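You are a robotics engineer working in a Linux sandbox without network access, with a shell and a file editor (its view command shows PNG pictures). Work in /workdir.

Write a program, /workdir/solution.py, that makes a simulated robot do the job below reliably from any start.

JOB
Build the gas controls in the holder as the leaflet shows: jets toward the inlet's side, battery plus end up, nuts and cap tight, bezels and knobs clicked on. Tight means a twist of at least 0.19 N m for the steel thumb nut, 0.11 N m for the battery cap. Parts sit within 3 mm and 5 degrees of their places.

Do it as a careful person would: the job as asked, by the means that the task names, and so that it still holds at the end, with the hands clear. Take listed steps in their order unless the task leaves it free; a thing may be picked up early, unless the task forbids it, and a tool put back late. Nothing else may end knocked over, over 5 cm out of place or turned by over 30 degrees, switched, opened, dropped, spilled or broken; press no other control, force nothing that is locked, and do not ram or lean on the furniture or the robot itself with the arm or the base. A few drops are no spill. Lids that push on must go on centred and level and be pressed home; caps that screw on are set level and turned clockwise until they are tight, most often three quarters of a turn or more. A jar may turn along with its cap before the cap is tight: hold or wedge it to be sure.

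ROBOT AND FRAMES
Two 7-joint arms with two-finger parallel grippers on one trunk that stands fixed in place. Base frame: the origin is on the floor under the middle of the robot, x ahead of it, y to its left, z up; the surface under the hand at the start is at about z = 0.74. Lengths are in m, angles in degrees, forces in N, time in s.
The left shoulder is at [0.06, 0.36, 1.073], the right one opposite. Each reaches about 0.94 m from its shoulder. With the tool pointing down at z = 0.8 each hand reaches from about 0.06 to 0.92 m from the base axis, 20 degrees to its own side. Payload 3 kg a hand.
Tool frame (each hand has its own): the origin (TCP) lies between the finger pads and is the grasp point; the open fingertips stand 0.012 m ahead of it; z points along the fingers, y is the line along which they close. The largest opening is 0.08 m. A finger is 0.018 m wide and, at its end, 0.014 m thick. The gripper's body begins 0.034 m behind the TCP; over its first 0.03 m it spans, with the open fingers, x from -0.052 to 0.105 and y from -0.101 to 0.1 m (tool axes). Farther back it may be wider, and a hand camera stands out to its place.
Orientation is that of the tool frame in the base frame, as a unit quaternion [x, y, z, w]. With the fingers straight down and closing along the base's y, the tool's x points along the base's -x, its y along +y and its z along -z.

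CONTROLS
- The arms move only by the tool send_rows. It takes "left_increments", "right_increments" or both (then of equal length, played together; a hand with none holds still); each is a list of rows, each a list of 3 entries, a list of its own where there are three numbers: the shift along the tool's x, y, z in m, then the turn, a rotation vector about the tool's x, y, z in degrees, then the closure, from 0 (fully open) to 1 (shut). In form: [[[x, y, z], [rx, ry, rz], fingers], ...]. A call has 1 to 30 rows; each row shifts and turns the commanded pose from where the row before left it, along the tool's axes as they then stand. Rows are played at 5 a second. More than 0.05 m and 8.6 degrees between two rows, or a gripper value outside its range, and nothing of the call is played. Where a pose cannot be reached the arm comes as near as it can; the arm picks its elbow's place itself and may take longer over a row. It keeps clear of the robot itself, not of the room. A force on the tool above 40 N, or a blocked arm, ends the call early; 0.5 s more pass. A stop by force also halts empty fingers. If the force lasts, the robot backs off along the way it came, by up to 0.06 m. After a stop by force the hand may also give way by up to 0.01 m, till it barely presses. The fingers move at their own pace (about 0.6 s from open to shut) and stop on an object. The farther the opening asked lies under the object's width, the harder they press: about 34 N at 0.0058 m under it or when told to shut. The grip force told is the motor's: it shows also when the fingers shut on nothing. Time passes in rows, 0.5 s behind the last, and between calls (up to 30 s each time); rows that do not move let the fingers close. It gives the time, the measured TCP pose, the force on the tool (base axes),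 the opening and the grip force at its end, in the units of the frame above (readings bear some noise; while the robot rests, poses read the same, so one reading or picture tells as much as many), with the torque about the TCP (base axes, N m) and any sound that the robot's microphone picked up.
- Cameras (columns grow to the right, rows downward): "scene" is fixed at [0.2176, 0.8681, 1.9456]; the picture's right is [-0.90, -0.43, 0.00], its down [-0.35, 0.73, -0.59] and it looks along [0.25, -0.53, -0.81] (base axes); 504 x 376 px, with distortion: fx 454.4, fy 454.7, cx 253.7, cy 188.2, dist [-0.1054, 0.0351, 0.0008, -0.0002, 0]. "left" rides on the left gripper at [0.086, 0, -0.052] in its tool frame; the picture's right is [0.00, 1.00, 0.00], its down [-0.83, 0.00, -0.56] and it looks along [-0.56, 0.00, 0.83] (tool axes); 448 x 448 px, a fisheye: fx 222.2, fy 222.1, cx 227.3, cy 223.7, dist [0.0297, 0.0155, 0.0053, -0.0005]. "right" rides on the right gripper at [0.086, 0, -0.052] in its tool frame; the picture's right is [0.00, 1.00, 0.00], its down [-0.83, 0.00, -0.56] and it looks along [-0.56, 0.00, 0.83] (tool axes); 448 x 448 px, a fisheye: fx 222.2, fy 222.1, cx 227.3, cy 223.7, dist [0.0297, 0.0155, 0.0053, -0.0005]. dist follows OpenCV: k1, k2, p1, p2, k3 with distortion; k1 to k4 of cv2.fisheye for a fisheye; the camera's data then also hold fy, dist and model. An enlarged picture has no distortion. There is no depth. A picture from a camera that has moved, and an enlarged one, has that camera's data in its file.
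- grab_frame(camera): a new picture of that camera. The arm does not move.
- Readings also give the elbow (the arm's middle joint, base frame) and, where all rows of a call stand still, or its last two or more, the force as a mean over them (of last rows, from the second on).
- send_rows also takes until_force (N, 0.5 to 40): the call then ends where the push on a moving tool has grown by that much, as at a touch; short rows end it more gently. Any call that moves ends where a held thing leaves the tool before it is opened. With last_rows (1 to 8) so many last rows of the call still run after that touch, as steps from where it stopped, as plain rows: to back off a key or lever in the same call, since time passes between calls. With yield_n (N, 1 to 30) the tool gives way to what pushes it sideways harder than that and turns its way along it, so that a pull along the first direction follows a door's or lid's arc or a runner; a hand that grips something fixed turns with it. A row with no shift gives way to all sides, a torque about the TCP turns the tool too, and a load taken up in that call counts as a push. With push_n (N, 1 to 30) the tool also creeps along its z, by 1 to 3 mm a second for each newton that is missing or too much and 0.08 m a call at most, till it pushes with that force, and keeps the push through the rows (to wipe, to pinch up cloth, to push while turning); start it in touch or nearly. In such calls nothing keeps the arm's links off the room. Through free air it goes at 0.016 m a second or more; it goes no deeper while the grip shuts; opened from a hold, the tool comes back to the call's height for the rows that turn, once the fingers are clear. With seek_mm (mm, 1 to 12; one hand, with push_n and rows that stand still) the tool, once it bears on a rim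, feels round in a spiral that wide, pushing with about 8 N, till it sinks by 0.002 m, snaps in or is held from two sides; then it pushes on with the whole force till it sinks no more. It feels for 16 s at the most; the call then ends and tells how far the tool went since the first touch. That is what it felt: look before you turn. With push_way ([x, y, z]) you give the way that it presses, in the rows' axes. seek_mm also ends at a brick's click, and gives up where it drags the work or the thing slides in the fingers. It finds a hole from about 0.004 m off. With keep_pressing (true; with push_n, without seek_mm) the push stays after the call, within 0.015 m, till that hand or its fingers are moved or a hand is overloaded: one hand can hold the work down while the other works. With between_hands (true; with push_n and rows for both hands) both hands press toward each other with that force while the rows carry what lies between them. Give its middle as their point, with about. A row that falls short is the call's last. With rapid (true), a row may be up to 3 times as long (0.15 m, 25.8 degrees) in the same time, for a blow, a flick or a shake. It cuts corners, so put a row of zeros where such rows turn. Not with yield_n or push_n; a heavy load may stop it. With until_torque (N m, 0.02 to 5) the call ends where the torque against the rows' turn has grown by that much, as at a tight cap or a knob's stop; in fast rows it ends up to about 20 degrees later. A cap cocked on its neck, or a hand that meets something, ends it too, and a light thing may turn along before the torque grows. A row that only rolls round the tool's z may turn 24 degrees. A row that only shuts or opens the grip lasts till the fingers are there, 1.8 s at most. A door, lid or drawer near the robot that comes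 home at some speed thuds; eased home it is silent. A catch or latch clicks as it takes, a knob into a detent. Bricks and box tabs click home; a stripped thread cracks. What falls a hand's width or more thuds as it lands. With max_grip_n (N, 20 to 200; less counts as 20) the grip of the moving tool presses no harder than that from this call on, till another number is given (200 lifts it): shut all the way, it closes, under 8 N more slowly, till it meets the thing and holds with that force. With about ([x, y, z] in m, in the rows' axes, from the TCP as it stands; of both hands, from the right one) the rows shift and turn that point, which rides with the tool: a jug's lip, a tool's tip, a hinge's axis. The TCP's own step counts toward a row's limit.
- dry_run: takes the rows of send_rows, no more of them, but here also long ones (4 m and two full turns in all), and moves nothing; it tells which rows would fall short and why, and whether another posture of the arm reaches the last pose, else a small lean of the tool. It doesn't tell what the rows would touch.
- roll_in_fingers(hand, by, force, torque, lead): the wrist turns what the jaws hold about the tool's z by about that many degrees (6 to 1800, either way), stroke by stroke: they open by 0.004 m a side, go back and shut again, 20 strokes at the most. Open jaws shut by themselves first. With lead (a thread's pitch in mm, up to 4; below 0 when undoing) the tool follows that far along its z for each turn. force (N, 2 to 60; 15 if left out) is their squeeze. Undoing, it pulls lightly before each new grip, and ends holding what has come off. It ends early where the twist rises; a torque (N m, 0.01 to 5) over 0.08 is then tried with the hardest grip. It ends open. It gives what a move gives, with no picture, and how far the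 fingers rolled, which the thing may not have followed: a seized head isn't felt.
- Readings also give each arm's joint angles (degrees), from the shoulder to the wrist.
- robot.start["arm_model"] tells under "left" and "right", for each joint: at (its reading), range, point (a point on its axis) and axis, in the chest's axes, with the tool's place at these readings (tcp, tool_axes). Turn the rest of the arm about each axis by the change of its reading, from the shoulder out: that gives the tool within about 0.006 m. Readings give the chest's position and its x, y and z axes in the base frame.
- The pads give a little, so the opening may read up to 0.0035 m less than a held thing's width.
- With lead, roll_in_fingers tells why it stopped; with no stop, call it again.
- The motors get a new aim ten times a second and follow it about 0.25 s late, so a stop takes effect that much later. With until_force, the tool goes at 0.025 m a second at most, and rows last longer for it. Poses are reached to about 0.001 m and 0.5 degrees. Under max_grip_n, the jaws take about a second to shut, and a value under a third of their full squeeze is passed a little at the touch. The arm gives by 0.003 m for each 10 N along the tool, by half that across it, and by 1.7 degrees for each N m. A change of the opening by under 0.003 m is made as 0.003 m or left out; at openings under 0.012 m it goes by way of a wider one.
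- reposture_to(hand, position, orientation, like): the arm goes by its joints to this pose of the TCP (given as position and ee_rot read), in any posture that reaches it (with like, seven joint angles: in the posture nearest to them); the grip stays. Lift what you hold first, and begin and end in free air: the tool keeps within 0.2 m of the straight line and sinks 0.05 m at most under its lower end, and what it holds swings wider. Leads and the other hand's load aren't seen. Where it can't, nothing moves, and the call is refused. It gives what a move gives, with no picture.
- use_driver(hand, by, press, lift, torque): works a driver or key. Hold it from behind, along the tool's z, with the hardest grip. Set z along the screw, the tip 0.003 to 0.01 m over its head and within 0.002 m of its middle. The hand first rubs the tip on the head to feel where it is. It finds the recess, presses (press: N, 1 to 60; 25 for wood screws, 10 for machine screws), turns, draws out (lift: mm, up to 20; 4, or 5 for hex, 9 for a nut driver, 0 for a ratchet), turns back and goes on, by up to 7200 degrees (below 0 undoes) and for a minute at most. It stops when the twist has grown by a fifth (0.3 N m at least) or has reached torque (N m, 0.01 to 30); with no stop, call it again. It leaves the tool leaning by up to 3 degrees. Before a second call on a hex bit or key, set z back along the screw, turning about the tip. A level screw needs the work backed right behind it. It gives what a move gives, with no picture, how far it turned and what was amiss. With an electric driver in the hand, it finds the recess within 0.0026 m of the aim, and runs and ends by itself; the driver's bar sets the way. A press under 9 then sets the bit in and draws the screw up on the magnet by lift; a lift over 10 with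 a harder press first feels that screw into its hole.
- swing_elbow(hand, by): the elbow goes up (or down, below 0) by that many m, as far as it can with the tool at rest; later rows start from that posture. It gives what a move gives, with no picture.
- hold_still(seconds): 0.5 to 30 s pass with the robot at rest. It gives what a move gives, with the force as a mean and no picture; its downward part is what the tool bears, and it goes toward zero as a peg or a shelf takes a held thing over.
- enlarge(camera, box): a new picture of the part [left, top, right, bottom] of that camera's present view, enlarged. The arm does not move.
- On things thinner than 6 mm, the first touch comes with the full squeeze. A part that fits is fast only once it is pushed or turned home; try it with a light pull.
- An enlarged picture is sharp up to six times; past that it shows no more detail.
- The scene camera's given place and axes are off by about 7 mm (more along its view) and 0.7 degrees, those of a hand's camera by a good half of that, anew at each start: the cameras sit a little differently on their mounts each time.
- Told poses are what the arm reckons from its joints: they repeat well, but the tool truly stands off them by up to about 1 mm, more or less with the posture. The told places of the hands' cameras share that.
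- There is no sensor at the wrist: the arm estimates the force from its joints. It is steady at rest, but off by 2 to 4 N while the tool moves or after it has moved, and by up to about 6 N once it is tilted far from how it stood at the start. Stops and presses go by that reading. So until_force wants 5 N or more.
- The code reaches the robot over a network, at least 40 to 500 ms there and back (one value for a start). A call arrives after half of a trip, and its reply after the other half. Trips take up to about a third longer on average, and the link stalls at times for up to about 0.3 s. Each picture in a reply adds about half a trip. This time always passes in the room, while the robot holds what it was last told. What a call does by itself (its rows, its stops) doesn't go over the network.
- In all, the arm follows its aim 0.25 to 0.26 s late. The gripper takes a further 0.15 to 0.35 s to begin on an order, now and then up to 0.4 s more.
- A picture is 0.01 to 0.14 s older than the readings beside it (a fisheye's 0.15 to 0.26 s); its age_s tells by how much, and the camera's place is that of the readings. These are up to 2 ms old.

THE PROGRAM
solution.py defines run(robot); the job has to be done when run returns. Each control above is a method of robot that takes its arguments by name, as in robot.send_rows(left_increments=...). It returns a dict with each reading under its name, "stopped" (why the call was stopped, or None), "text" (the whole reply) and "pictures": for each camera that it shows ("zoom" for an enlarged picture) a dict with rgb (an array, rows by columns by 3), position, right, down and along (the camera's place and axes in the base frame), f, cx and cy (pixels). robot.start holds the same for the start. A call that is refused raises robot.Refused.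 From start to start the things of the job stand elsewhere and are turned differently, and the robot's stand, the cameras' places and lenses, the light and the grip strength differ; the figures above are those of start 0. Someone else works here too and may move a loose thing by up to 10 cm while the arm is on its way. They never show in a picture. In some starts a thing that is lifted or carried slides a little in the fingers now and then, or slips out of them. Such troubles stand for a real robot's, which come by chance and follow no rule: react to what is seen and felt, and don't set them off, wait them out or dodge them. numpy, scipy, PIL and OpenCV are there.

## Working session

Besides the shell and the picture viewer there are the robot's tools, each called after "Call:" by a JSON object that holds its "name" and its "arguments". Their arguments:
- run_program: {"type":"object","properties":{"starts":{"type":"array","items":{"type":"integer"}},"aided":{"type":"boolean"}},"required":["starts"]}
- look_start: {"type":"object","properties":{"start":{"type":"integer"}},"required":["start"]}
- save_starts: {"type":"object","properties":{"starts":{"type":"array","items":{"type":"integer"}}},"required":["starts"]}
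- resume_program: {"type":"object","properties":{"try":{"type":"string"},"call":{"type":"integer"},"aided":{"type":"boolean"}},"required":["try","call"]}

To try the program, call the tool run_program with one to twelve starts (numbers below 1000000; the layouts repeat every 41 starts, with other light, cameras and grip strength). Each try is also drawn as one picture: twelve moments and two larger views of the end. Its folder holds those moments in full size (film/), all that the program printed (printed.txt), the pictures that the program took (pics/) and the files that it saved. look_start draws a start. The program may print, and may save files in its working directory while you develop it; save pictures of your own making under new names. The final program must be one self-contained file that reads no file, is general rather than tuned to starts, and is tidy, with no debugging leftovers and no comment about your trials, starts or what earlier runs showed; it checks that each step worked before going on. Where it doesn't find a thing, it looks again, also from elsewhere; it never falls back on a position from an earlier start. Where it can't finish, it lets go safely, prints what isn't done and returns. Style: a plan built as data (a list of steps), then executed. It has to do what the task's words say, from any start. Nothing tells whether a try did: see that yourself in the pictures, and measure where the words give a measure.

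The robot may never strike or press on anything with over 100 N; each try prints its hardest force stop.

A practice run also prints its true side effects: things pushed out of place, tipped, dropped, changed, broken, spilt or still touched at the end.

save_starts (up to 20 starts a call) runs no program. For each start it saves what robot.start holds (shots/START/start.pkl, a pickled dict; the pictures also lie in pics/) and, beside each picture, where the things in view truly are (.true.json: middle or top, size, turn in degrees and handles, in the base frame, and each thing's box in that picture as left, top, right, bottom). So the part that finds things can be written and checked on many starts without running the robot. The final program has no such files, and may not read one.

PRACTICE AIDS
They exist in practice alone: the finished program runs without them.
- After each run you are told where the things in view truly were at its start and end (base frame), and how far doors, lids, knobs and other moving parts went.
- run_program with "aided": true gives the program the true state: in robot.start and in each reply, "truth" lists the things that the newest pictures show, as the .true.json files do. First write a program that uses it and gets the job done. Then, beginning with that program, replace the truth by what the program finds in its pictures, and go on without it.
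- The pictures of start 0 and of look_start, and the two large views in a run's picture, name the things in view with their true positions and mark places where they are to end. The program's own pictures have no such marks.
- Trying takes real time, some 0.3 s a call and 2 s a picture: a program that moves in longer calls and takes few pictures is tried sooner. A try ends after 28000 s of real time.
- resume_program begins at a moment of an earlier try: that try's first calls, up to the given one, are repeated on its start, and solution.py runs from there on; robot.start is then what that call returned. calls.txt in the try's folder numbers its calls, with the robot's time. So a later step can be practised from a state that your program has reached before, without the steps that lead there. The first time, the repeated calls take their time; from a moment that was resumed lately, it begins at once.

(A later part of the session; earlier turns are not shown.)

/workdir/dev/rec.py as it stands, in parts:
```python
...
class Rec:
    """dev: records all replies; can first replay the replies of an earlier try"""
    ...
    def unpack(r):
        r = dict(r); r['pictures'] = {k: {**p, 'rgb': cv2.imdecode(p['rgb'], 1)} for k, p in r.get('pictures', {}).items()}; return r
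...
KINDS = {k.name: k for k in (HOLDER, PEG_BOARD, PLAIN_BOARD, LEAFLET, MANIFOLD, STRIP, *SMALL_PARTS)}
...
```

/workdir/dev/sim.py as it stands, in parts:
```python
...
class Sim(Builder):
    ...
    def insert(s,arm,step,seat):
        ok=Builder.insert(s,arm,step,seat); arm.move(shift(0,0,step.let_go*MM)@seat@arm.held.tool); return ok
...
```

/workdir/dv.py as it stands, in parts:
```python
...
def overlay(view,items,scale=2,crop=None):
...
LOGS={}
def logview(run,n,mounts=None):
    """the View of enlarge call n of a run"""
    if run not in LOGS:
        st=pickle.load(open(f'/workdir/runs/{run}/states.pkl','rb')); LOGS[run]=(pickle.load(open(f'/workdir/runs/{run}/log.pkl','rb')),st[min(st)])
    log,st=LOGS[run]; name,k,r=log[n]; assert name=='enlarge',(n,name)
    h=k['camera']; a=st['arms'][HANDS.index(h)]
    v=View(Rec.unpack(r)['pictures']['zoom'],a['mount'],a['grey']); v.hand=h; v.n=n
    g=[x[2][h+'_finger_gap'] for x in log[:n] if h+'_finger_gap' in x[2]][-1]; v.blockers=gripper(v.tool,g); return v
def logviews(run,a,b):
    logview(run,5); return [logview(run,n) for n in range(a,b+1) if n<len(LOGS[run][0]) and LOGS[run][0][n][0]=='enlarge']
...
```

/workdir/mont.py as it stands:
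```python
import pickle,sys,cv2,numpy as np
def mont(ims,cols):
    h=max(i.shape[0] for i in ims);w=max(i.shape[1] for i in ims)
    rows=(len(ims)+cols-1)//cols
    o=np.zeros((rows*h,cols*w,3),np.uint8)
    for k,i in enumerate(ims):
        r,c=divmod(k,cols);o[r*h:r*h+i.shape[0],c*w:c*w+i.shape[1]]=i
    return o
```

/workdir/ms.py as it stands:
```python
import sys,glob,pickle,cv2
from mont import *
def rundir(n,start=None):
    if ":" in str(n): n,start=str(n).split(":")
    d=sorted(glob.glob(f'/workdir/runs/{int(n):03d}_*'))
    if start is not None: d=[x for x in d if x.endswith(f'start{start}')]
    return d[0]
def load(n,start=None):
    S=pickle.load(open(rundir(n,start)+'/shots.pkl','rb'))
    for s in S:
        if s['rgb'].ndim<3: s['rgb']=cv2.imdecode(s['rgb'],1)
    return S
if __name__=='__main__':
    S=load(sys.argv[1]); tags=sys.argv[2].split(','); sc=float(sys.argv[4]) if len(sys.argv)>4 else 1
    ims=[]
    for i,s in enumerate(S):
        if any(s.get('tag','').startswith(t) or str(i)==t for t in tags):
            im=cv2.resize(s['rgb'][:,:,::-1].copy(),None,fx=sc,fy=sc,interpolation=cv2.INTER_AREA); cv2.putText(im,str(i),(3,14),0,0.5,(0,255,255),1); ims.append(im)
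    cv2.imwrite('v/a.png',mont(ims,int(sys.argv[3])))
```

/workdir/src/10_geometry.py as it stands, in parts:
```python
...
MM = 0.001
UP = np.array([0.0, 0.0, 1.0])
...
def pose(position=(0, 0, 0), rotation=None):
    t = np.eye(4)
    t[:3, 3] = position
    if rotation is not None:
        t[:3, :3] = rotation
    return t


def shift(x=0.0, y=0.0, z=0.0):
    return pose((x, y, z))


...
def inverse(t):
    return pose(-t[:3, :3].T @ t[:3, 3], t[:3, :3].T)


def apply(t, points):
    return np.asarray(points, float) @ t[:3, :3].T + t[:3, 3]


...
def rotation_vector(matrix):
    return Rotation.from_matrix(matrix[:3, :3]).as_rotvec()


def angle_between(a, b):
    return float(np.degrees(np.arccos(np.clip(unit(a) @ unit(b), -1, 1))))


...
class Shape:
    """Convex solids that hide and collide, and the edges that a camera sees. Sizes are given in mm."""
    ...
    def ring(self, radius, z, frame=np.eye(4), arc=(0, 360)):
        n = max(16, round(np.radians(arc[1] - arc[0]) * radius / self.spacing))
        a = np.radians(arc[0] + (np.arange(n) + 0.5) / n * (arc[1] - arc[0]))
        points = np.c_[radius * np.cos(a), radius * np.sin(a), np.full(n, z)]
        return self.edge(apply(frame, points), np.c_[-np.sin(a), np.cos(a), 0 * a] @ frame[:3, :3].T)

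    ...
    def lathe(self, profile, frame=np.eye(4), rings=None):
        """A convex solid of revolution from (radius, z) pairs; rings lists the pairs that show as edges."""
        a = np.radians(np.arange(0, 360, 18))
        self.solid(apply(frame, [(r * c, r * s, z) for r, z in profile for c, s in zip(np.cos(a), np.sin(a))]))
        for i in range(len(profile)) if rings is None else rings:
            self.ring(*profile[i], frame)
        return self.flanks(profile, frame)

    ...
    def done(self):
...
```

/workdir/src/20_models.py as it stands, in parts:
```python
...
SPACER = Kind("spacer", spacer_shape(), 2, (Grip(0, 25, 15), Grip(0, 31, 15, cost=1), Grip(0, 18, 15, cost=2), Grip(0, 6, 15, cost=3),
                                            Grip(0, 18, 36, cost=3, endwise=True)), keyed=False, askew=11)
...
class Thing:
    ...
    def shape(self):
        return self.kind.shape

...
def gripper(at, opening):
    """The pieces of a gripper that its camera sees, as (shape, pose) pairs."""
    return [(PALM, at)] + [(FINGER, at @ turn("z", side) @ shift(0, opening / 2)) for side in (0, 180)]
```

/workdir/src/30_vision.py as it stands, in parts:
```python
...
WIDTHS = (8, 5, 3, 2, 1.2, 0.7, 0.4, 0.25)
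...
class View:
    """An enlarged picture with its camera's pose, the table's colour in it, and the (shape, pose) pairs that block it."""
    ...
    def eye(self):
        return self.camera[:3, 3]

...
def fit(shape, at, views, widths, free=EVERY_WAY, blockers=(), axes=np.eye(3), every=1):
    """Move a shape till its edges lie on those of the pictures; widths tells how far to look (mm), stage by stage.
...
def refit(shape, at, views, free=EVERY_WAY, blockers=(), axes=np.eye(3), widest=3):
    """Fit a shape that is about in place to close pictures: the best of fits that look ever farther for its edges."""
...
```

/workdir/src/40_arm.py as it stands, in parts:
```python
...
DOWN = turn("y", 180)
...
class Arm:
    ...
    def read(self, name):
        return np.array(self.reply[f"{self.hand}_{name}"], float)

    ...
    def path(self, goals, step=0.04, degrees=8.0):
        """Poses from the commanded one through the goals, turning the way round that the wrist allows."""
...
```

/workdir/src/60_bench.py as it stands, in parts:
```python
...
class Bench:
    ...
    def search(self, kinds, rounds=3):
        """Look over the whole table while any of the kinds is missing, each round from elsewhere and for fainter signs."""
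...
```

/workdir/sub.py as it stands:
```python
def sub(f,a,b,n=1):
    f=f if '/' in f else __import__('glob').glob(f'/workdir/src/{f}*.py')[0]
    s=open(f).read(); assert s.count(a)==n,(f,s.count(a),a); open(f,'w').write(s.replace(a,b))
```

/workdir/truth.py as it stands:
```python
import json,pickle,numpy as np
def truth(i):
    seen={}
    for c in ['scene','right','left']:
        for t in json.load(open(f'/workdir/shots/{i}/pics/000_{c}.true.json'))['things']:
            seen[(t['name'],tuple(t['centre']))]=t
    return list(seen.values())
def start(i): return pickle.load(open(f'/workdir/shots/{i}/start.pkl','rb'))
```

View /workdir/v/a.png

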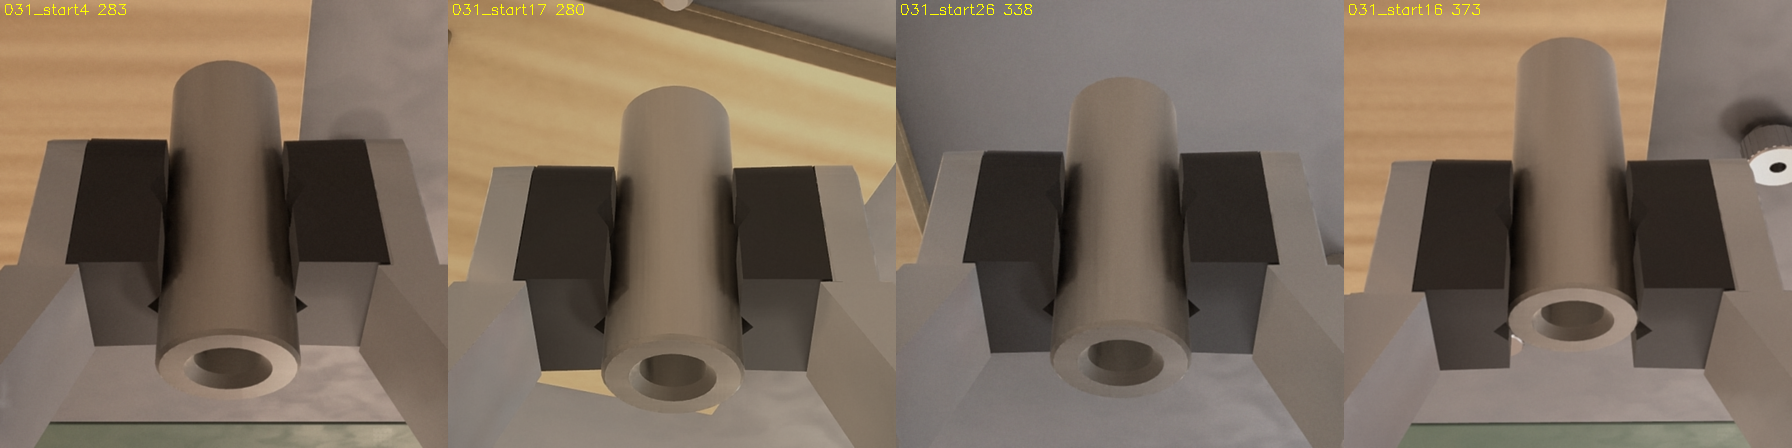

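```bash
cd /workdir && sed -n 95,183p src/30_vision.py
```

```text
    def normals(self, points, tangents):
        """Pixels, edge normals in the picture, and the pixels along them that a shift of one metre gives."""
        local = (points - self.eye) @ self.camera[:3, :3]
        uv = local[:, :2] / local[:, 2:] * self.f + self.centre
        along = unit(self.project(points + 1e-4 * tangents) - uv)
        normal = np.c_[-along[:, 1], along[:, 0]]
        slope = np.c_[normal, -(normal * local[:, :2]).sum(1) / local[:, 2]] * self.f / local[:, 2:]
        return uv, normal, slope @ self.camera[:3, :3].T

    def nearest_edges(self, uv, normal, sigma):
        """How far along its normal each point is from an edge of the picture, and the trust in that."""
        steps = np.arange(-np.ceil(2.5 * sigma) - 1, np.ceil(2.5 * sigma) + 2)
        line = uv[:, None] + steps[:, None] * normal[:, None]
        dx, dy = sample(self.dx, line), sample(self.dy, line)
        nx, ny = normal[:, :1, None].astype(np.float32), normal[:, 1:, None].astype(np.float32)
        across = np.sqrt(((dx * nx + dy * ny) ** 2).sum(2))
        aslant = ((dy * nx - dx * ny) ** 2).sum(2)[:, 1:-1]
        before, here, after = across[:, :-2], across[:, 1:-1], across[:, 2:]
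        peak = (here > before) & (here >= after)
        where = steps[1:-1] + np.where(peak, (after - before) / (2 * (2 * here - before - after) + 1e-6), 0)
        clear = np.maximum(here - 1.5 * self.noise, 0)
        weight = peak * clear / (clear + 2.0) * (here ** 2 / (here ** 2 + aslant + 1e-6)) ** 4
        weight = weight * np.exp(-0.5 * (where / sigma) ** 2)
        total = weight.sum(1)
        return (weight * where).sum(1) / (total + 1e-9), np.minimum(total, weight.max(1) * 1.5)

    def misfit(self, points, tangents, width):
        """For edge points: the way in which the picture can move each, how far it would (m), and the trust in that."""
        uv, normal, slope = self.normals(points, tangents)
        scale = np.median(np.linalg.norm(slope, axis=1))
        offset, weight = self.nearest_edges(uv, normal, max(width * MM * scale, 1.0))
        return slope / scale, offset / scale, weight


def nudge(step):
    """A small shift and turn, given as six numbers."""
    return pose(step[:3], cv2.Rodrigues(np.array(step[3:], float))[0])


def fit(shape, at, views, widths, free=EVERY_WAY, blockers=(), axes=np.eye(3), every=1):
    """Move a shape till its edges lie on those of the pictures; widths tells how far to look (mm), stage by stage.

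    free lists the shifts (0 to 2) and turns (3 to 5) that may change, along the given axes.
    Gives the pose, and the share of the edges that were found.
    """
    free, support = list(free), 0.0
    damping = np.array([1.0] * 3 + [min(shape.radius, 0.015) ** 2] * 3)[free] * 0.002
    for width in widths:
        back = inverse(at)
        outlines = [(view, *view.outline(shape, at, every * (1 + (width > 1)), blockers)) for view in views]
        outlines = [(view, apply(back, p), t @ back[:3, :3].T) for view, p, t in outlines if len(p)]
        if not outlines:
            return at, 0.0
        for _ in range(3):
            centre = apply(at, shape.middle)
            points = [apply(at, p) for _, p, _ in outlines]
            misfits = [view.misfit(p, t @ at[:3, :3].T, width) for p, (view, _, t) in zip(points, outlines)]
            ways, offsets, weights = map(np.concatenate, zip(*misfits))
            rows = np.c_[ways @ axes, np.cross(np.vstack(points) - centre, ways) @ axes][:, free]
            step = np.zeros(6)
            step[free] = np.linalg.solve(rows.T * weights @ rows + np.diag(damping * (weights.sum() + 1)),
                                         rows.T * weights @ offsets)
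            at = about(centre, nudge([*axes @ step[:3], *axes @ step[3:]])) @ at
            support = float(weights.mean())
    return at, support


def refit(shape, at, views, free=EVERY_WAY, blockers=(), axes=np.eye(3), widest=3):
    """Fit a shape that is about in place to close pictures: the best of fits that look ever farther for its edges."""
    fits = []
    for widths in (WIDTHS[first:] for first, width in enumerate(WIDTHS[:-1]) if width <= widest):
        shifted, _ = fit(shape, at, views, widths[:2], [way for way in free if way in SHIFTS], blockers, axes)
        fits.append(fit(shape, shifted, views, widths[len(widths) > 3:], free, blockers, axes))
    return max(fits, key=lambda found: found[1])


def likeness(shape, at, views, blockers=()):
    """How well the pictures' colours agree with the shape's paints, from 0 to 1."""
    agree = {}
    for view in views:
        eye = apply(inverse(at), view.eye)
        seen = ((unit(eye - shape.dabs) * shape.facing).sum(1) > 0.3) & ~shape.hides(shape.dabs, eye)
        seen[seen] = view.shows(apply(at, shape.dabs[seen]), blockers)
        for paint in np.unique(shape.paints[seen]):
            uv = view.project(apply(at, shape.dabs[seen & (shape.paints == paint)]))
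            agree.setdefault(paint, []).extend(view.has_paint(uv, paint))
    weights = [min(len(dabs), 25) for dabs in agree.values()]
    return float(np.average([np.mean(dabs) for dabs in agree.values()], weights=weights)) if agree else 0.0
```

```bash
cd /workdir && ./py - <<'E'
from dv import *
ims=[]
for run,n in (('031_start4',283),('031_start17',280),('031_start26',338),('031_start16',373)):
    v=logview(run,n); v.blockers=gripper(v.tool,0.0150)
    tool=shift(0,0,0.025)@DOWN
    exp=v.tool@inverse(tool)
    at,s=refit(SPACER.shape,exp,[v],(0,1,2,4,5),axes=v.tool[:3,:3],widest=8)
    at2,s2=fit(SPACER.shape,exp,[v],WIDTHS[-2:],(0,1,2,4,5),(),v.tool[:3,:3]) if 0 else (exp,0)
    m=SPACER.shape.middle
    print(run,s,(apply(at,m)-apply(exp,m))@v.tool[:3,:3]*1000,np.degrees(rotation_vector(at@inverse(exp)))@v.tool[:3,:3])
    ims.append(overlay(v,[(SPACER.shape,exp),(SPACER.shape,at)],2)[60:860,200:700])
cv2.imwrite('v/a.png',np.hstack(ims))
E
```

```text
031_start4 0.7403470375206239 [ 3.4933  0.289  -5.0669] [ 0.21   21.4425  6.2378]
031_start17 0.5646314172654261 [-0.0348  0.1653 -0.4126] [ 0.0011  0.982  -0.3271]
031_start26 0.6055350388040677 [-3.5454  0.1801  2.3061] [-0.0353  2.3441  2.1639]
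031_start16 0.6221475884593215 [-0.0683 -0.0287  6.2808] [ 0.3868  1.5134 -7.5213]
```

View /workdir/v/a.png

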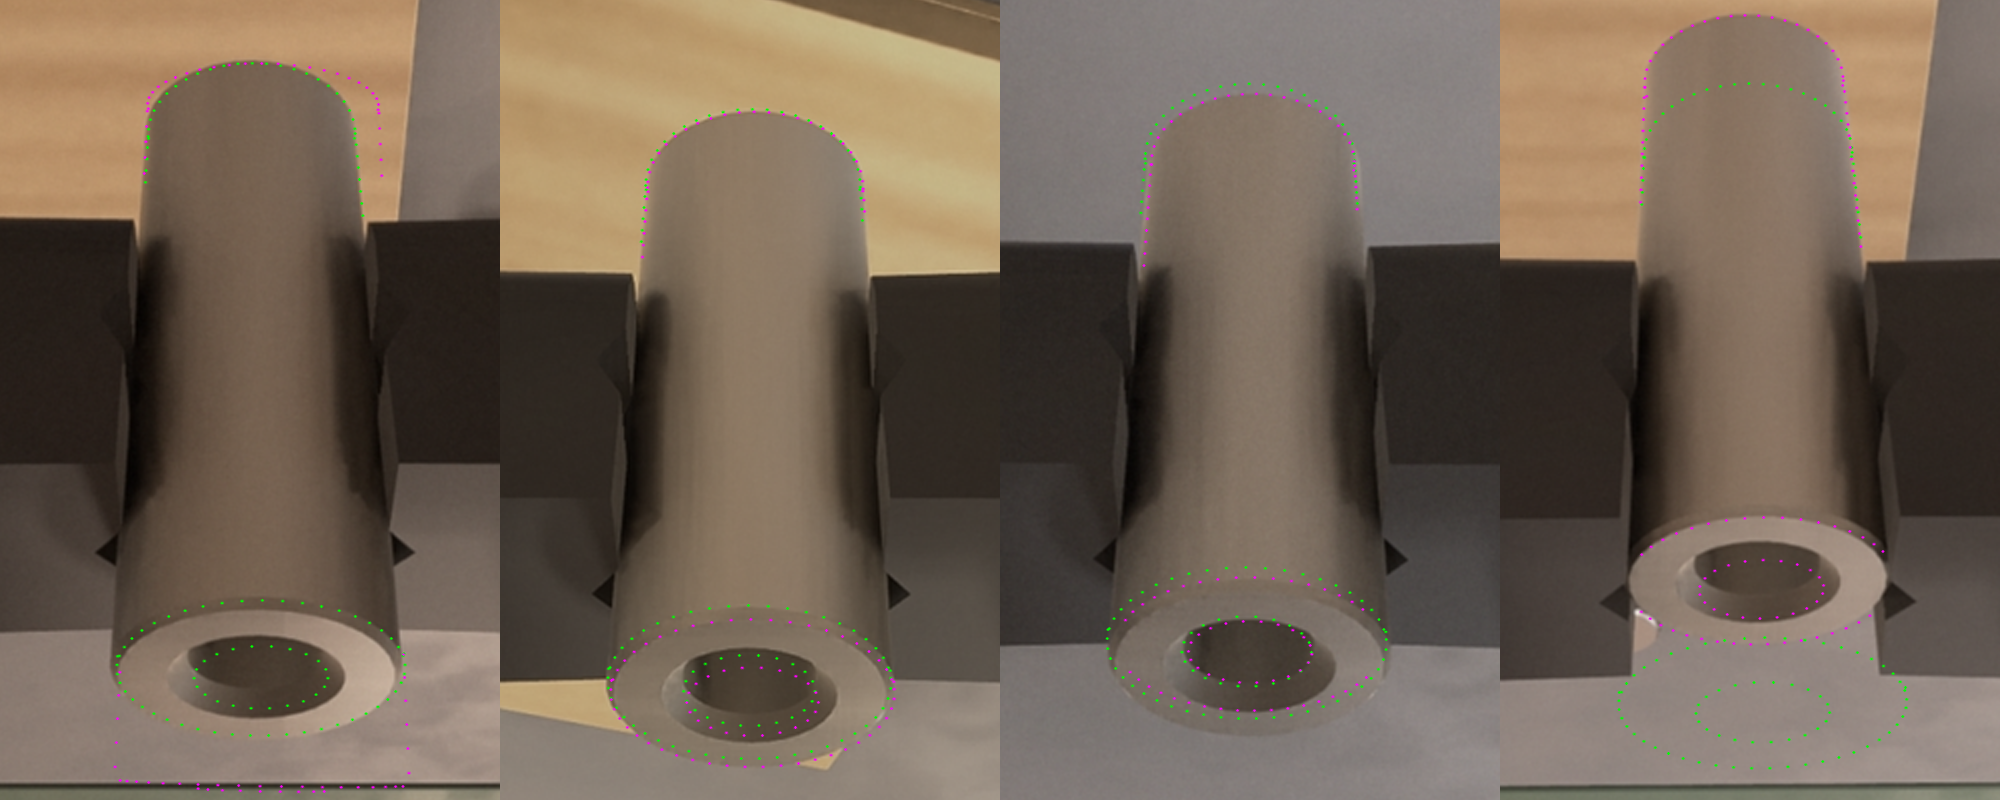

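```bash
cd /workdir && sed -n 1,207p src/20_models.py | cut -c1-170 | sed -n '1,140p'
```

```text
# ---------------------------------------------------------------- the parts, each standing as it is built in
# x runs along the holder away from the inlet's end, y points to the inlet's side.

STUDS = (-160, 160)
PORTS = (-105, -25, 55)
TUBE = 114
SEAT = 166


def holder_shape():
    shape = Shape("wood", 1.5, 6).box((-205, 205), (-35, 35), (0, 12), False)
    shape.line((205, 35, 12), (205, -35, 12), (-205, -35, 12), (-205, 35, 12), (205, 35, 12))
    shape.box((-162, -115), (23, 33), (11, 12), False).paint("blue")
    for end in (-1, 1):
        shape.box((end * 148.2, end * 184), (-18, 18), (12, 27.4))
        wall = [(172.6, 27.4), (184, 27.4), (184, 42.5), (175.6, 42.5), (172.6, 38)]
        shape.prism([(end * x, z) for x, z in wall], 1, -18, 18)
        for side in (-1, 1):
            wall = [(10.4, 27.4), (18, 27.4), (18, 42.5), (13.4, 42.5), (10.4, 38)]
            shape.prism([(side * y, z) for y, z in wall], 0, end * 148.2, end * 172.6)
            shape.ring(3.5, 13.4, shift(end * 195, side * 24))
    return shape.done()


def board_shape(length, width, pegs=()):
    x, y = length / 2, width / 2
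    shape = Shape("wood", 3, 12).box((-x, x), (-y, y), (0, 14), False)
    shape.line((x, y, 14), (x, -y, 14), (-x, -y, 14), (-x, y, 14), (x, y, 14))
    for peg in pegs:
        shape.lathe([(2.5, 14), (2.5, 28)], shift(*peg), rings=())
    return shape.done()


def leaflet_shape():
    shape = Shape("white", 3, 20).prism([(0, 0), (135, 265), (270, 0)], 0, -210, 210, False)
    return shape.line((-210, 45, 88), (-210, 0, 0), (210, 0, 0), (210, 45, 88)).done()


def manifold_shape():
    shape = Shape("dark", 1.5, 4).box((-172, 172), (-10, 10), (0, 20)).paint("steel")
    for x in STUDS:
        shape.lathe([(3, 20), (3, 55.5), (2.9, 67), (2, 68)], shift(x), rings=(0, 1, 3))
    for x in PORTS:
        shape.ring(4.4, 20, shift(x))
    inlet = shift(-136, 0, 10) @ turn("x", -90)
    shape.paint("brass").lathe([(7.6, 10), (7.6, 18)], inlet)
    return shape.lathe([(5.7, 18), (5.7, 32.5), (4.2, 34)], inlet, rings=(0, 2)).done()


def strip_shape():
    shape = Shape("steel", 1.5, 5).box((-178, 178), (-29, 29), (18.6, 20.6), False)
    shape.line((178, 29, 20.6), (178, -29, 20.6), (-178, -29, 20.6), (-178, 29, 20.6), (178, 29, 20.6))
    for y in (-29, 29):
        shape.box((-178, 178), (y, y * 27 / 29), (0, 18.6), False)
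        shape.line((178, y, 20.6), (178, y, 0), (-178, y, 0), (-178, y, 20.6))
    for x, radius in [(x, 3.8) for x in STUDS] + [(x, 13) for x in PORTS]:
        shape.ring(radius, 20.6, shift(x))
    return shape.paint("black").lathe([(11, 20.6), (11, 44.6)], shift(TUBE)).ring(7.5, 44.6, shift(TUBE)).done()


def valve_shape():
    shape = Shape("brass").box((-11.7, 11.7), (-14.3, 14.3), (0.4, 19.6))
    for side in (-1, 1):
        cheek = [(10.45, 0), (14.6, 0), (14.6, -14), (12.4, -14), (10.45, -11.4)]
        shape.prism([(side * y, z) for y, z in cheek], 0, -12, 12)
    jet = shift(0, 0, 9) @ turn("x", -90)
    shape.lathe([(3.85, 14.6), (3.85, 30.7)], jet).lathe([(4.5, 30.7), (4.5, 36.5), (2.8, 38.5)], jet, rings=(0, 2))
    shape.lathe([(2.9, -10), (3.9, -9), (3.9, 0)], rings=(0, 2))
    round_side = [(4 * np.cos(a), 4 * np.sin(a)) for a in np.radians(np.linspace(-128.7, 128.7, 13))]
    shape.prism(round_side, 2, 27.7, 62.5, False).flanks([(4, 28), (4, 62)], arc=128)
    shape.ring(3, 63, arc=(-120, 120)).line((-1.5, -2.6, 63), (-1.5, 2.6, 63))
    shape.line((-2.5, -3.1, 28), (-2.5, -3.1, 62), (-2.5, 3.1, 62), (-2.5, 3.1, 28))
    return shape.paint("steel").lathe([(9.4, 20), (9.4, 27.7)]).done()


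def spacer_shape():
    return Shape("white").lathe([(7.1, 0), (7.45, 0.3), (7.45, 35.7), (7.1, 36)], rings=(1, 2)).ring(3.45, 36).ring(3.45, 0).done()


def nut_shape():
    shape = Shape("steel").lathe([(11.2, 4), (12.1, 4.6), (12.1, 14.15), (11.6, 15)], rings=(1, 2, 3))
    return shape.lathe([(7.6, 0), (7.6, 4)]).ring(3.3, 15).ring(3.8, 0).done()


def battery_shape():
    shape = Shape("teal").lathe([(6.6, 0), (7.1, 1.5), (7.1, 37)], rings=(1, 2))
    shape.paint("copper").lathe([(7.1, 37), (7.1, 47.5)], rings=())
    shape.paint("steel").lathe([(7.1, 47.5), (7.1, 48.3)], rings=(1,))
    return shape.lathe([(2.6, 48.3), (2.6, 50.2)], rings=(1,)).done()


def cap_shape():
    shape = Shape("black").lathe([(14.8, 0.2), (14.8, 22.15), (13.3, 23.65)], rings=(0, 1)).ring(11.5, 0.2)
    return shape.paint("red").lathe([(9, 23.65), (9, 24.65), (7.5, 26)], rings=(0, 1)).done()


def bezel_shape():
    shape = Shape("black").lathe([(23.95, 5.1), (24.2, 8.5), (21.4, 14)])
    return shape.lathe([(12.7, 0), (12.7, 5.1)], rings=(0,)).ring(8.9, 14).ring(8.9, 0).done()


def with_pointer(shape):
    """The knob's rib and the white line on its top."""
    shape.box((-18.8, -17), (-1.1, 1.1), (7, 23.6), False)
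    shape.line((-18.8, 1.1, 7), (-18.8, 1.1, 23.6), (-18.8, -1.1, 23.6), (-18.8, -1.1, 7))
    return shape.box((-14.7, -3), (-1.45, 1.45), (26.8, 27.5))


def knob_shape():
    shape = Shape("steel").lathe([(19, 0), (20.1, 1.6), (20.1, 4.3), (18.3, 6)], rings=(1, 2)).ring(5.2, 0)
    with_pointer(shape.lathe([(18.3, 6), (17.5, 22.9), (15.9, 25.5)], rings=(1,)))
    return shape.paint("black").lathe([(15.9, 25.6), (15, 26.6)]).done()


POINTER = with_pointer(Shape("steel")).done()


@dataclass(frozen=True)
class Grip:
    """The jaws close on the point (x, z in mm), across the part's y axis turned by one of the turns (None: by any).

    An endwise grip closes along the part's axis. It only serves to move a part that lies on its side.
    """
    x: float
    z: float
    width: float
    turns: tuple = None
    cost: float = 0.0
    endwise: bool = False


@dataclass(frozen=True, eq=False)
class Kind:
    """A keyed kind has to be turned the right way. One that is let go up to askew degrees off upright comes to stand."""
    name: str
    shape: Shape
    count: int = 1
    grips: tuple = ()
```

```bash
cd /workdir && sed -n 1,94p src/30_vision.py; cat dev/trace.py | sed -n 20,32p | cut -c1-250
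```

```text
# ---------------------------------------------------------------- pictures, and shapes fitted to their edges

# Ranges of brightness and of warmth, both against the table's grey.
PAINTS = {"black": ((0, 0.68), (-0.2, 0.3)), "dark": ((0, 0.95), (-0.2, 0.2)), "steel": ((0.45, 9), (-0.2, 0.42)),
          "white": ((0.6, 9), (-0.15, 0.25)), "wood": ((0.5, 9), (0.11, 0.45)), "brass": ((0, 9), (0.27, 1)),
          "copper": ((0, 9), (0.12, 1)), "red": ((0, 9), (0.35, 1)), "teal": ((0, 9), (-1, -0.06)),
          "blue": ((0.15, 9), (-1, -0.25))}
WIDTHS = (8, 5, 3, 2, 1.2, 0.7, 0.4, 0.25)


def sample(image, uv):
    """The image at the pixels uv (..., 2)."""
    flat = np.asarray(uv, np.float32).reshape(-1, 2)
    count = len(flat)
    grid = np.resize(flat, (count // 1024 + 1, 1024, 2)) if count else np.zeros((1, 1, 2), np.float32)
    out = cv2.remap(image, grid, None, cv2.INTER_LINEAR, borderMode=cv2.BORDER_REPLICATE)
    return out.reshape(-1, *image.shape[2:])[:count].reshape(*np.shape(uv)[:-1], *image.shape[2:])


class View:
    """An enlarged picture with its camera's pose, the table's colour in it, and the (shape, pose) pairs that block it."""

    def __init__(self, picture, mount=np.eye(4), grey=(110, 110, 110), blockers=()):
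        self.rgb = picture["rgb"]
        axes = Rotation.from_matrix(np.array([picture[k] for k in ("right", "down", "along")]).T).as_matrix()
        self.told = pose(picture["position"], axes)
        self.camera = self.told @ mount
        self.f, self.centre = picture["f"], np.array([picture["cx"], picture["cy"]])
        self.grey, self.blockers = np.array(grey), list(blockers)
        self.smooth = cv2.GaussianBlur(self.rgb.astype(np.float32), (0, 0), 1.0)
        self.dx = cv2.Scharr(self.smooth, -1, 1, 0, scale=1 / 32)
        self.dy = cv2.Scharr(self.smooth, -1, 0, 1, scale=1 / 32)
        self.noise = float(np.median(np.linalg.norm(self.dx[::3, ::3], axis=2)))

    @property
    def eye(self):
        return self.camera[:3, 3]

    @property
    def tool(self):
        return self.told @ inverse(CAMERA)

    @property
    def scale(self):
        """About how many pixels a metre on the table takes."""
        return self.f / (self.eye[2] - TABLE)

    def project(self, points):
        local = (np.asarray(points) - self.eye) @ self.camera[:3, :3]
        return local[..., :2] / np.maximum(local[..., 2:], 1e-3) * self.f + self.centre

    def rays(self, uv):
        flat = (np.asarray(uv, float) - self.centre) / self.f
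        return unit(np.concatenate([flat, np.ones_like(flat[..., :1])], -1) @ self.camera[:3, :3].T)

    def on_level(self, uv, z):
        rays = self.rays(uv)
        return self.eye + rays * (z - self.eye[2]) / rays[..., 2:]

    def shows(self, points, blockers=()):
        """Which points lie in the picture, and behind none of its own blockers and none of the things given."""
        uv = self.project(points)
        seen = ((uv > 3) & (uv < np.array(self.rgb.shape[1::-1]) - 4)).all(-1)
        for shape, at, margin in [(*b, 0.7 * MM) for b in self.blockers] + [(t.shape, t.at, -0.5 * MM) for t in blockers]:
            if seen.any():
                back = inverse(at)
                seen[seen] = ~shape.hides(apply(back, points[seen]), apply(back, self.eye), margin)
        return seen

    def has_paint(self, uv, paint):
        colour = sample(self.smooth, uv) / self.grey
        warmth = (colour[..., 0] - colour[..., 2]) / (colour[..., 0] + colour[..., 2] + 0.05)
        (dim, bright), (cold, warm) = PAINTS[paint]
        return (colour.mean(-1) > dim) & (colour.mean(-1) < bright) & (warmth > cold) & (warmth < warm)

    @cached_property
    def edges(self):
        """The picture's edge pixels, their tangents, and their steepness."""
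        xx, xy, yy = (self.dx ** 2).sum(2), (self.dx * self.dy).sum(2), (self.dy ** 2).sum(2)
        steepness = np.sqrt((xx + yy) / 2 + np.hypot((xx - yy) / 2, xy))
        v, u = np.nonzero(steepness > 1.5 * self.noise + 0.7)
        angle = np.arctan2(2 * xy[v, u], xx[v, u] - yy[v, u]) / 2
        uv, normal, here = np.c_[u, v], np.c_[np.cos(angle), np.sin(angle)], steepness[v, u]
        peak = (here > sample(steepness, uv + normal)) & (here >= sample(steepness, uv - normal))
        return uv[peak], normal[peak] @ [[0, 1], [-1, 0]], here[peak] - 1.5 * self.noise

    def outline(self, shape, at, every=1, blockers=()):
        """The shape's visible edge points and their tangents, in the base frame."""
        points, tangents = shape.edges_from(apply(inverse(at), self.eye), every)
        points, tangents = apply(at, points), tangents @ at[:3, :3].T
        seen = self.shows(points, blockers)
        return points[seen], tangents[seen]
        thing, match, views = a
        print(n, 'measure', thing.kind.name, match.thing.middle, 'tilt %.1f sup %.2f like %.2f' % (match.thing.tilt, match.support, match.likeness), dpose(thing.at, match.thing.at))
        keep('m', views, [(thing.shape, match.thing.at)])
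    elif tag == 'grasp':
        print(n, tag, a[0].hand, 'err', dpose(a[1], a[0].measured))
    elif tag == 'load':
        arm, views, at, support = a; view = views[0]
        c = arm.held.thing.shape.middle
        pr = view.tool @ inverse(arm.held.tool)
        print(n, 'load gap %.1f sup %.2f' % (arm.gap * 1000, support), 'd', ((apply(at, c) - apply(pr, c)) @ view.tool[:3, :3] * 1000).round(2), np.degrees(rotation_vector(at @ inverse(pr)) @ view.tool[:3, :3]).round(2))
        keep('l', views, [(arm.held.thing.shape, at)])
    elif tag == 'gripped':
        arm = a[1]; th = arm.held.thing
```

```bash
cd /workdir && cat > dev/loadset.py <<'E'
"""collects in-hand views of non-keyed parts -> v/loads.pkl"""
from dv import *
import re
out=[]
for f in sorted(glob.glob('runs/028_*/full.txt')+glob.glob('runs/031_*/full.txt')):
    run=f.split('/')[1]; cur=None
    for l in open(f).read().split('\n'):
        if l.startswith('=='):
            m=re.match(r'== \d+ fit (\w+).* hold \[(.*?)\] slant 0.0 ',l); cur=(m[1],np.array(m[2].split(),float)) if m else None
        m=re.search(r'^(\d+) load gap (\S+)',l)
        if m and cur and cur[0] in('spacer','nut','battery','cap','bezel'):
            v=logview(run,int(m[1])); r=LOGS[run][0][int(m[1])][2]
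            out.append((run,int(m[1]),cur[0],cur[1],r,v.camera@np.eye(4),v.grey,v.told)); cur=None
    LOGS.clear()
pickle.dump(out,open('v/loads.pkl','wb')); print(len(out))
E
./py dev/loadset.py
cat > dev/loadtest.py <<'E'
from dv import *
data=pickle.load(open('v/loads.pkl','rb'))
def views(name):
    for run,n,k,h,r,cam,grey,told in data:
        if k==name:
            v=View(Rec.unpack(r)['pictures']['zoom'],inverse(told)@cam,grey); v.blockers=gripper(v.tool,KINDS[k].grips[0].width*MM)
            yield run,n,v,v.tool@inverse(pose(h*MM)@DOWN)
def test(name,shape,fitter=None,show=2.0):
    rows=[]
    for run,n,v,exp in views(name):
        at,s=(fitter or refit)(shape,exp,[v],(0,1,2,4,5),axes=v.tool[:3,:3],widest=8)
        d=(apply(at,shape.middle)-apply(exp,shape.middle))@v.tool[:3,:3]*1000; t=np.degrees(rotation_vector(at@inverse(exp)))@v.tool[:3,:3]
        rows.append([d@(-.81,0,.58),d@(.58,0,.81),t[1],s])
        if np.linalg.norm(d)>show: print('   ',run,n,d.round(1),t.round(0),round(s,2))
    rows=np.array(rows); print(name,len(rows),*[np.percentile(rows[:,i],[5,50,95]).round(2) for i in range(4)])
if __name__=='__main__':
    base=lambda rings:Shape("white").lathe([(7.0, 0), (7.45, 0.45), (7.45, 35.55), (7.0, 36)], rings=rings)
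    test('spacer',SPACER.shape)
    test('spacer',base((1,2)).ring(4.5,36).ring(4.5,0).done())
    test('spacer',base((0,1,2,3)).ring(4.5,36).ring(4.5,0).done())
E
./py dev/loadtest.py
```

```text
191
    028_start0 314 [-3.5 -0.   2.4] [ 0.  5. -3.] 0.5
    028_start16 409 [-2.1 -0.1  2.2] [ 0.  3. -3.] 0.62
    028_start7 476 [-0.1  2.5  0.6] [ 0.  1. -1.] 0.69
    031_start16 373 [-0.1 -0.   6.3] [ 0.  2. -8.] 0.62
    031_start16 402 [-1.7  0.   1.4] [ 0.  2. -3.] 0.61
    031_start26 338 [-3.5  0.2  2.3] [-0.  2.  2.] 0.61
    031_start4 283 [ 3.5  0.3 -5.1] [ 0. 21.  6.] 0.74
spacer 45 [-0.77  0.15  3.54] [-0.88 -0.23  0.43] [0.14 1.34 2.68] [0.58 0.64 0.7 ]
    028_start7 476 [0.  2.4 0.6] [ 0.  1. -3.] 0.7
    031_start16 373 [-0.6 -0.   6.8] [ -0.   2. -25.] 0.7
spacer 45 [-1.26 -0.45  0.92] [-0.77 -0.15  0.48] [-0.27  0.33  2.14] [0.63 0.7  0.78]
    028_start7 476 [ 1.2  2.4 -0.1] [-0. -1. -0.] 0.74
    031_start16 373 [ 0.6 -0.1  6.1] [0. 0. 6.] 0.72
spacer 45 [-1.42 -0.85  0.04] [-0.69 -0.06  0.56] [-0.68 -0.23  0.12] [0.65 0.73 0.78]
```

```bash
cd /workdir && ./py - <<'E'
from sub import sub
sub('20','''    return Shape("white").lathe([(7.1, 0), (7.45, 0.3), (7.45, 35.7), (7.1, 36)], rings=(1, 2)).ring(3.45, 36).ring(3.45, 0).done()''',
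'''    return Shape("white").lathe([(7, 0), (7.45, 0.45), (7.45, 35.55), (7, 36)], rings=(0, 1, 2, 3)).ring(4.5, 36).ring(4.5, 0).done()''')
E
cat > /tmp/t.py <<'E'
import sys; sys.path.insert(0,'/workdir/dev')
from loadtest import *
for k in ('spacer','nut','battery','cap','bezel'): test(k,KINDS[k].shape,show=2.2)
E
./py /tmp/t.py; grep -h "measure spacer" runs/031_*/full.txt | awk '{for(i=1;i<=NF;i++) if($i=="sup") print $(i+1)}' | sort -n | awk '{a[NR]=$1} END{print NR,a[1],a[int(NR*.1)],a[int(NR/2)],a[NR]}'
```

```text
    028_start7 476 [ 1.2  2.4 -0.1] [-0. -1. -0.] 0.74
    031_start16 373 [ 0.6 -0.1  6.1] [0. 0. 6.] 0.72
spacer 45 [-1.42 -0.85  0.04] [-0.69 -0.06  0.56] [-0.68 -0.23  0.12] [0.65 0.73 0.78]
    028_start7 595 [ 0.6  2.5 -0.4] [-0.  0. -0.] 0.75
    028_start7 710 [ 1.5  2.4 -0.6] [-0.  0.  2.] 0.75
nut 44 [-1.71 -0.8  -0.03] [-0.65  0.16  0.78] [-0.13  0.34  1.03] [0.72 0.77 0.83]
battery 21 [-1.83 -1.25  0.01] [-0.46 -0.11  0.02] [-1.14 -0.85 -0.24] [0.63 0.7  0.72]
cap 21 [-0.49  0.11  0.69] [-0.88 -0.1   0.25] [-1.15 -0.81 -0.57] [0.55 0.61 0.68]
bezel 60 [-1.16 -0.24  0.64] [-1.18 -0.18  0.65] [-0.51 -0.04  0.53] [0.57 0.65 0.7 ]
63 0.61 0.72 0.80 0.89
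```

```bash
cd /workdir && cat > /tmp/t.py <<'E'
from dv import *
import re
old=Shape("white").lathe([(7.1, 0), (7.45, 0.3), (7.45, 35.7), (7.1, 36)], rings=(1, 2)).ring(3.45, 36).ring(3.45, 0).done()
R=[]
for f in sorted(glob.glob('runs/031_*/full.txt'))[:8]:
    run=f.split('/')[1]
    for l in open(f):
        m=re.match(r'(\d+) measure spacer \[(.*?)\] tilt (\S+)',l)
        if m and float(m[3])<5:
            n=int(m[1]); vs=logviews(run,n-8,n)[-2:]; at=pose(np.array(m[2].split(),float)-(0,0,.018))
            a,s=refit(old,at,vs,widest=5); b,s2=refit(SPACER.shape,at,vs,widest=5)
            R.append([s,s2,*(apply(b,old.middle)-apply(a,old.middle))*1000,angle_between(a[:3,2],UP),angle_between(b[:3,2],UP)])
    LOGS.clear()
R=np.array(R); print(len(R)); print(np.percentile(R,[0,10,50,90,100],axis=0).round(2))
E
./py /tmp/t.py
```

```text
37
[[ 0.67  0.63 -0.18 -0.13 -0.42  0.09  0.11]
 [ 0.75  0.7  -0.14 -0.05 -0.11  0.11  0.16]
 [ 0.79  0.75 -0.03  0.01  0.13  0.26  0.43]
 [ 0.85  0.82  0.    0.07  0.23  0.52  0.62]
 [ 0.88  0.85  0.05  0.09  0.3   0.85  0.81]]
```

```bash
cd /workdir && grep -v '^ \|^Traceback\|^$\|^During' runs/031_start19/full.txt | tail -32 | cut -c1-250; grep -v '^ \|^Traceback\|^$\|^During' runs/031_start23/full.txt | tail -42 | cut -c1-250
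```

```text
548 aim [0.9  1.34 0.06] mm [0. 0. 0.] deg sup 0.97
552 measure bezel [ 0.6073 -0.5638  0.7471] tilt 0.5 sup 0.62 like 1.00 [ 0.18 -0.18 -0.89] mm [-0.46 -0.2  -0.47] deg
556 grasp right err [-0.83 -0.09 -0.3 ] mm [-0.14 -0.08 -0.23] deg
560 load gap 45.7 sup 0.68 d [ 0.11  0.1  -0.09] [ 0.53 -0.1   6.28]
564 entry at [ 0.39 -0.11  6.56] F [-0.5  0.7 -0.5] T [-0.23 -0.02 -0.02] gap 0.0457 []
565 press at [0.39 0.09 1.66] F [-1.6  0.6  1.3] T [-0.18 -0.08  0.03] gap 0.0457 ['stop 7 (right hand): for']
573 p20 at [0.49 0.41 0.75] F [-1.3  0.6  0.2] T [-0.06 -0.21 -0.04] gap 0.0151 ['heard: snap', 'stop 17 (right hand): fo']
MARK 574 t 2222
== 574 fit bezel 2 right cost 4.6 from [ 0.751 -0.45   0.748] tilt 0 hold [ 0.   0.  16.5] slant 0.0 yaw -3 lean 0 -> [ 0.54  -0.039  0.837] yaw 90 lean 0
578 aim [-0.   -0.31  0.43] mm [0. 0. 0.] deg sup 0.95
583 measure bezel [ 0.7513 -0.4496  0.7474] tilt 0.3 sup 0.69 like 0.99 [-0.05  0.43 -0.28] mm [ 0.26 -0.14 -0.03] deg
587 grasp right err [0.12 0.59 0.07] mm [ 0.45 -0.24  0.31] deg
592 load gap 46.1 sup 0.64 d [ 0.48  0.15 -0.05] [ -0.57  -0.2  -11.58]
596 entry at [-0.04  0.    6.07] F [-1.1  1.1  1.1] T [-0.1  -0.03  0.1 ] gap 0.0461 []
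597 press at [0.16 0.1  1.37] F [-0.9  0.3  1.2] T [ 0.05  0.02 -0.04] gap 0.0461 ['stop 7 (right hand): for']
605 p20 at [0.82 0.32 0.49] F [-1.4 -0.2  0.6] T [ 0.04 -0.2  -0.03] gap 0.015 ['heard: snap', 'stop 16 (right hand): fo']
MARK 606 t 2292
== 606 fit bezel 3 right cost 5.7 from [ 0.699 -0.53   0.751] tilt 19 hold [ 0.   0.  16.5] slant 0.0 yaw -90 lean 19 -> [ 0.539 -0.119  0.838] yaw 90 lean 0
610 aim [-0.14 -0.42 -0.22] mm [0. 0. 0.] deg sup 0.96
616 measure bezel [ 0.699  -0.5295  0.7507] tilt 18.9 sup 0.62 like 1.00 [-0.22  0.15 -0.56] mm [-0.45 -0.33  2.86] deg
620 grasp right err [ 0.1  -0.31  0.02] mm [ 0.36  0.31 -0.09] deg
623 TROUBLE ['advance', 'fit_in', '<genexpr>', 'insert', 'travel', 'move']
bezel 3: it slipped out of the right hand
640 TROUBLE ['advance']
bezel 3: no way to take a bezel was found
MARK 640 t 2378
647 TROUBLE ['advance']
bezel 3: no way to take a bezel was found
MARK 647 t 2406
654 TROUBLE ['advance']
<run_path>.Trouble: no way to take a bezel was found
SystemError: too many troubles
264 measure valve [ 0.5516 -0.0391  0.8109] tilt 0.2 sup 0.66 like 0.98 [-0.1   0.05  0.37] mm [-0.18 -0.06 -0.45] deg
MARK 264 t 858
264 placed valve 2 [-0.13  0.11  0.38] mm [-0.   -0.   -0.45] deg
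MARK 264 t 858
== 264 relocate valve left cost 3.6 from [0.788 0.319 0.751] tilt 91 hold [ 5.5 -0.  41.9] slant -90.0 yaw 13 lean 1 -> [ 0.407 -0.022  0.757] yaw -77 lean 1
270 measure valve [0.788  0.3189 0.7515] tilt 90.8 sup 0.27 like 0.75 [ 0.15  0.33 -0.11] mm [-0.36 -0.2  -0.06] deg
275 TROUBLE ['advance', '<genexpr>', 'relocate', 'take']
valve 3: the valve is not where it was
MARK 275 t 885
== 275 relocate valve left cost 3.6 from [0.762 0.259 0.752] tilt 91 hold [ 5.5 -0.  41.9] slant -90.0 yaw -19 lean 1 -> [ 0.418 -0.01   0.757] yaw -49 lean 1
279 measure valve [0.7623 0.2583 0.7515] tilt 90.4 sup 0.47 like 0.98 [-0.78  0.71  0.23] mm [ 0.02  0.92 -0.5 ] deg
283 grasp left err [-0.05  0.18  0.38] mm [-0.15  0.    0.02] deg
287 load gap 7.1 sup 0.60 d [ 0.33 -0.44 -0.53] [ 0.03 -0.76  0.19]
295 measure valve [ 0.3984 -0.0036  0.752 ] tilt 89.7 sup 0.51 like 0.98 [-0.29 -0.61  0.42] mm [ 0.23  0.29 -0.41] deg
MARK 295 t 925
== 295 relocate valve right cost 18.6 from [ 0.398 -0.004  0.752] tilt 90 hold [10.   0.  52.1] slant 65.0 yaw 131 lean 25 -> [0.4   0.008 0.809] yaw 90 lean 53
302 measure valve [ 0.3998 -0.0042  0.7511] tilt 90.2 sup 0.52 like 0.84 [-0.75 -0.62  1.35] mm [ 0.16 -0.46 -0.54] deg
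302 TROUBLE ['advance', '<genexpr>', 'relocate', 'take']
valve 3: the valve has to be taken another way
MARK 302 t 942
== 302 relocate valve left cost 3.3 from [ 0.4   -0.004  0.751] tilt 90 hold [ 5.5 -0.  42. ] slant -90.0 yaw -49 lean 0 -> [ 0.418 -0.009  0.757] yaw -49 lean 0
309 measure valve [ 0.3986 -0.004   0.7506] tilt 92.5 sup 0.50 like 0.94 [ 0.55  0.69 -0.85] mm [-0.19 -2.29  0.41] deg
313 grasp left err [-0.05  0.11 -0.7 ] mm [ 0.25 -0.4   0.37] deg
317 load gap 7.1 sup 0.57 d [ 0.73 -0.44 -1.53] [ 0.   -2.29  0.38]
325 measure valve [ 0.3986 -0.0044  0.752 ] tilt 89.6 sup 0.46 like 0.97 [-0.13 -0.37  1.04] mm [-0.24  0.44  0.76] deg
MARK 325 t 988
== 325 relocate valve right cost 14.6 from [ 0.399 -0.004  0.752] tilt 90 hold [ 8.   0.  42.1] slant 65.0 yaw 131 lean 25 -> [0.4   0.008 0.799] yaw 90 lean 53
331 measure valve [ 0.4001 -0.0054  0.7517] tilt 90.1 sup 0.52 like 0.84 [-0.26 -0.32  1.7 ] mm [ 0.26 -0.54 -0.59] deg
331 TROUBLE ['advance', '<genexpr>', 'relocate', 'take']
valve 3: the valve has to be taken another way
MARK 331 t 1007
== 331 relocate valve left cost 3.2 from [ 0.4   -0.005  0.752] tilt 90 hold [ 5.5 -0.  42. ] slant -90.0 yaw -49 lean 0 -> [ 0.418 -0.009  0.757] yaw -49 lean 0
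336 measure valve [ 0.3989 -0.0051  0.7507] tilt 92.9 sup 0.48 like 0.95 [ 0.19  0.63 -1.04] mm [-0.05 -2.82  0.13] deg
340 grasp left err [-0.13  0.51  0.02] mm [0.32 0.07 0.07] deg
344 load gap 7.1 sup 0.56 d [ 0.68 -0.52 -1.33] [ 0.   -3.03  0.23]
352 measure valve [ 0.3985 -0.0037  0.7521] tilt 89.6 sup 0.51 like 0.97 [-0.11 -0.66  0.34] mm [0.11 0.39 0.29] deg
MARK 352 t 1053
== 352 relocate valve right cost 18.6 from [ 0.399 -0.004  0.752] tilt 90 hold [10.   0.  52.1] slant 65.0 yaw 131 lean 25 -> [0.4   0.008 0.809] yaw 90 lean 53
357 measure valve [ 0.3997 -0.0041  0.7509] tilt 90.2 sup 0.51 like 0.84 [-0.99 -0.63  1.13] mm [-0.07 -0.62 -0.46] deg
357 TROUBLE ['advance', '<genexpr>', 'relocate', 'take']
<run_path>.Trouble: the valve has to be taken another way
SystemError: too many troubles
```

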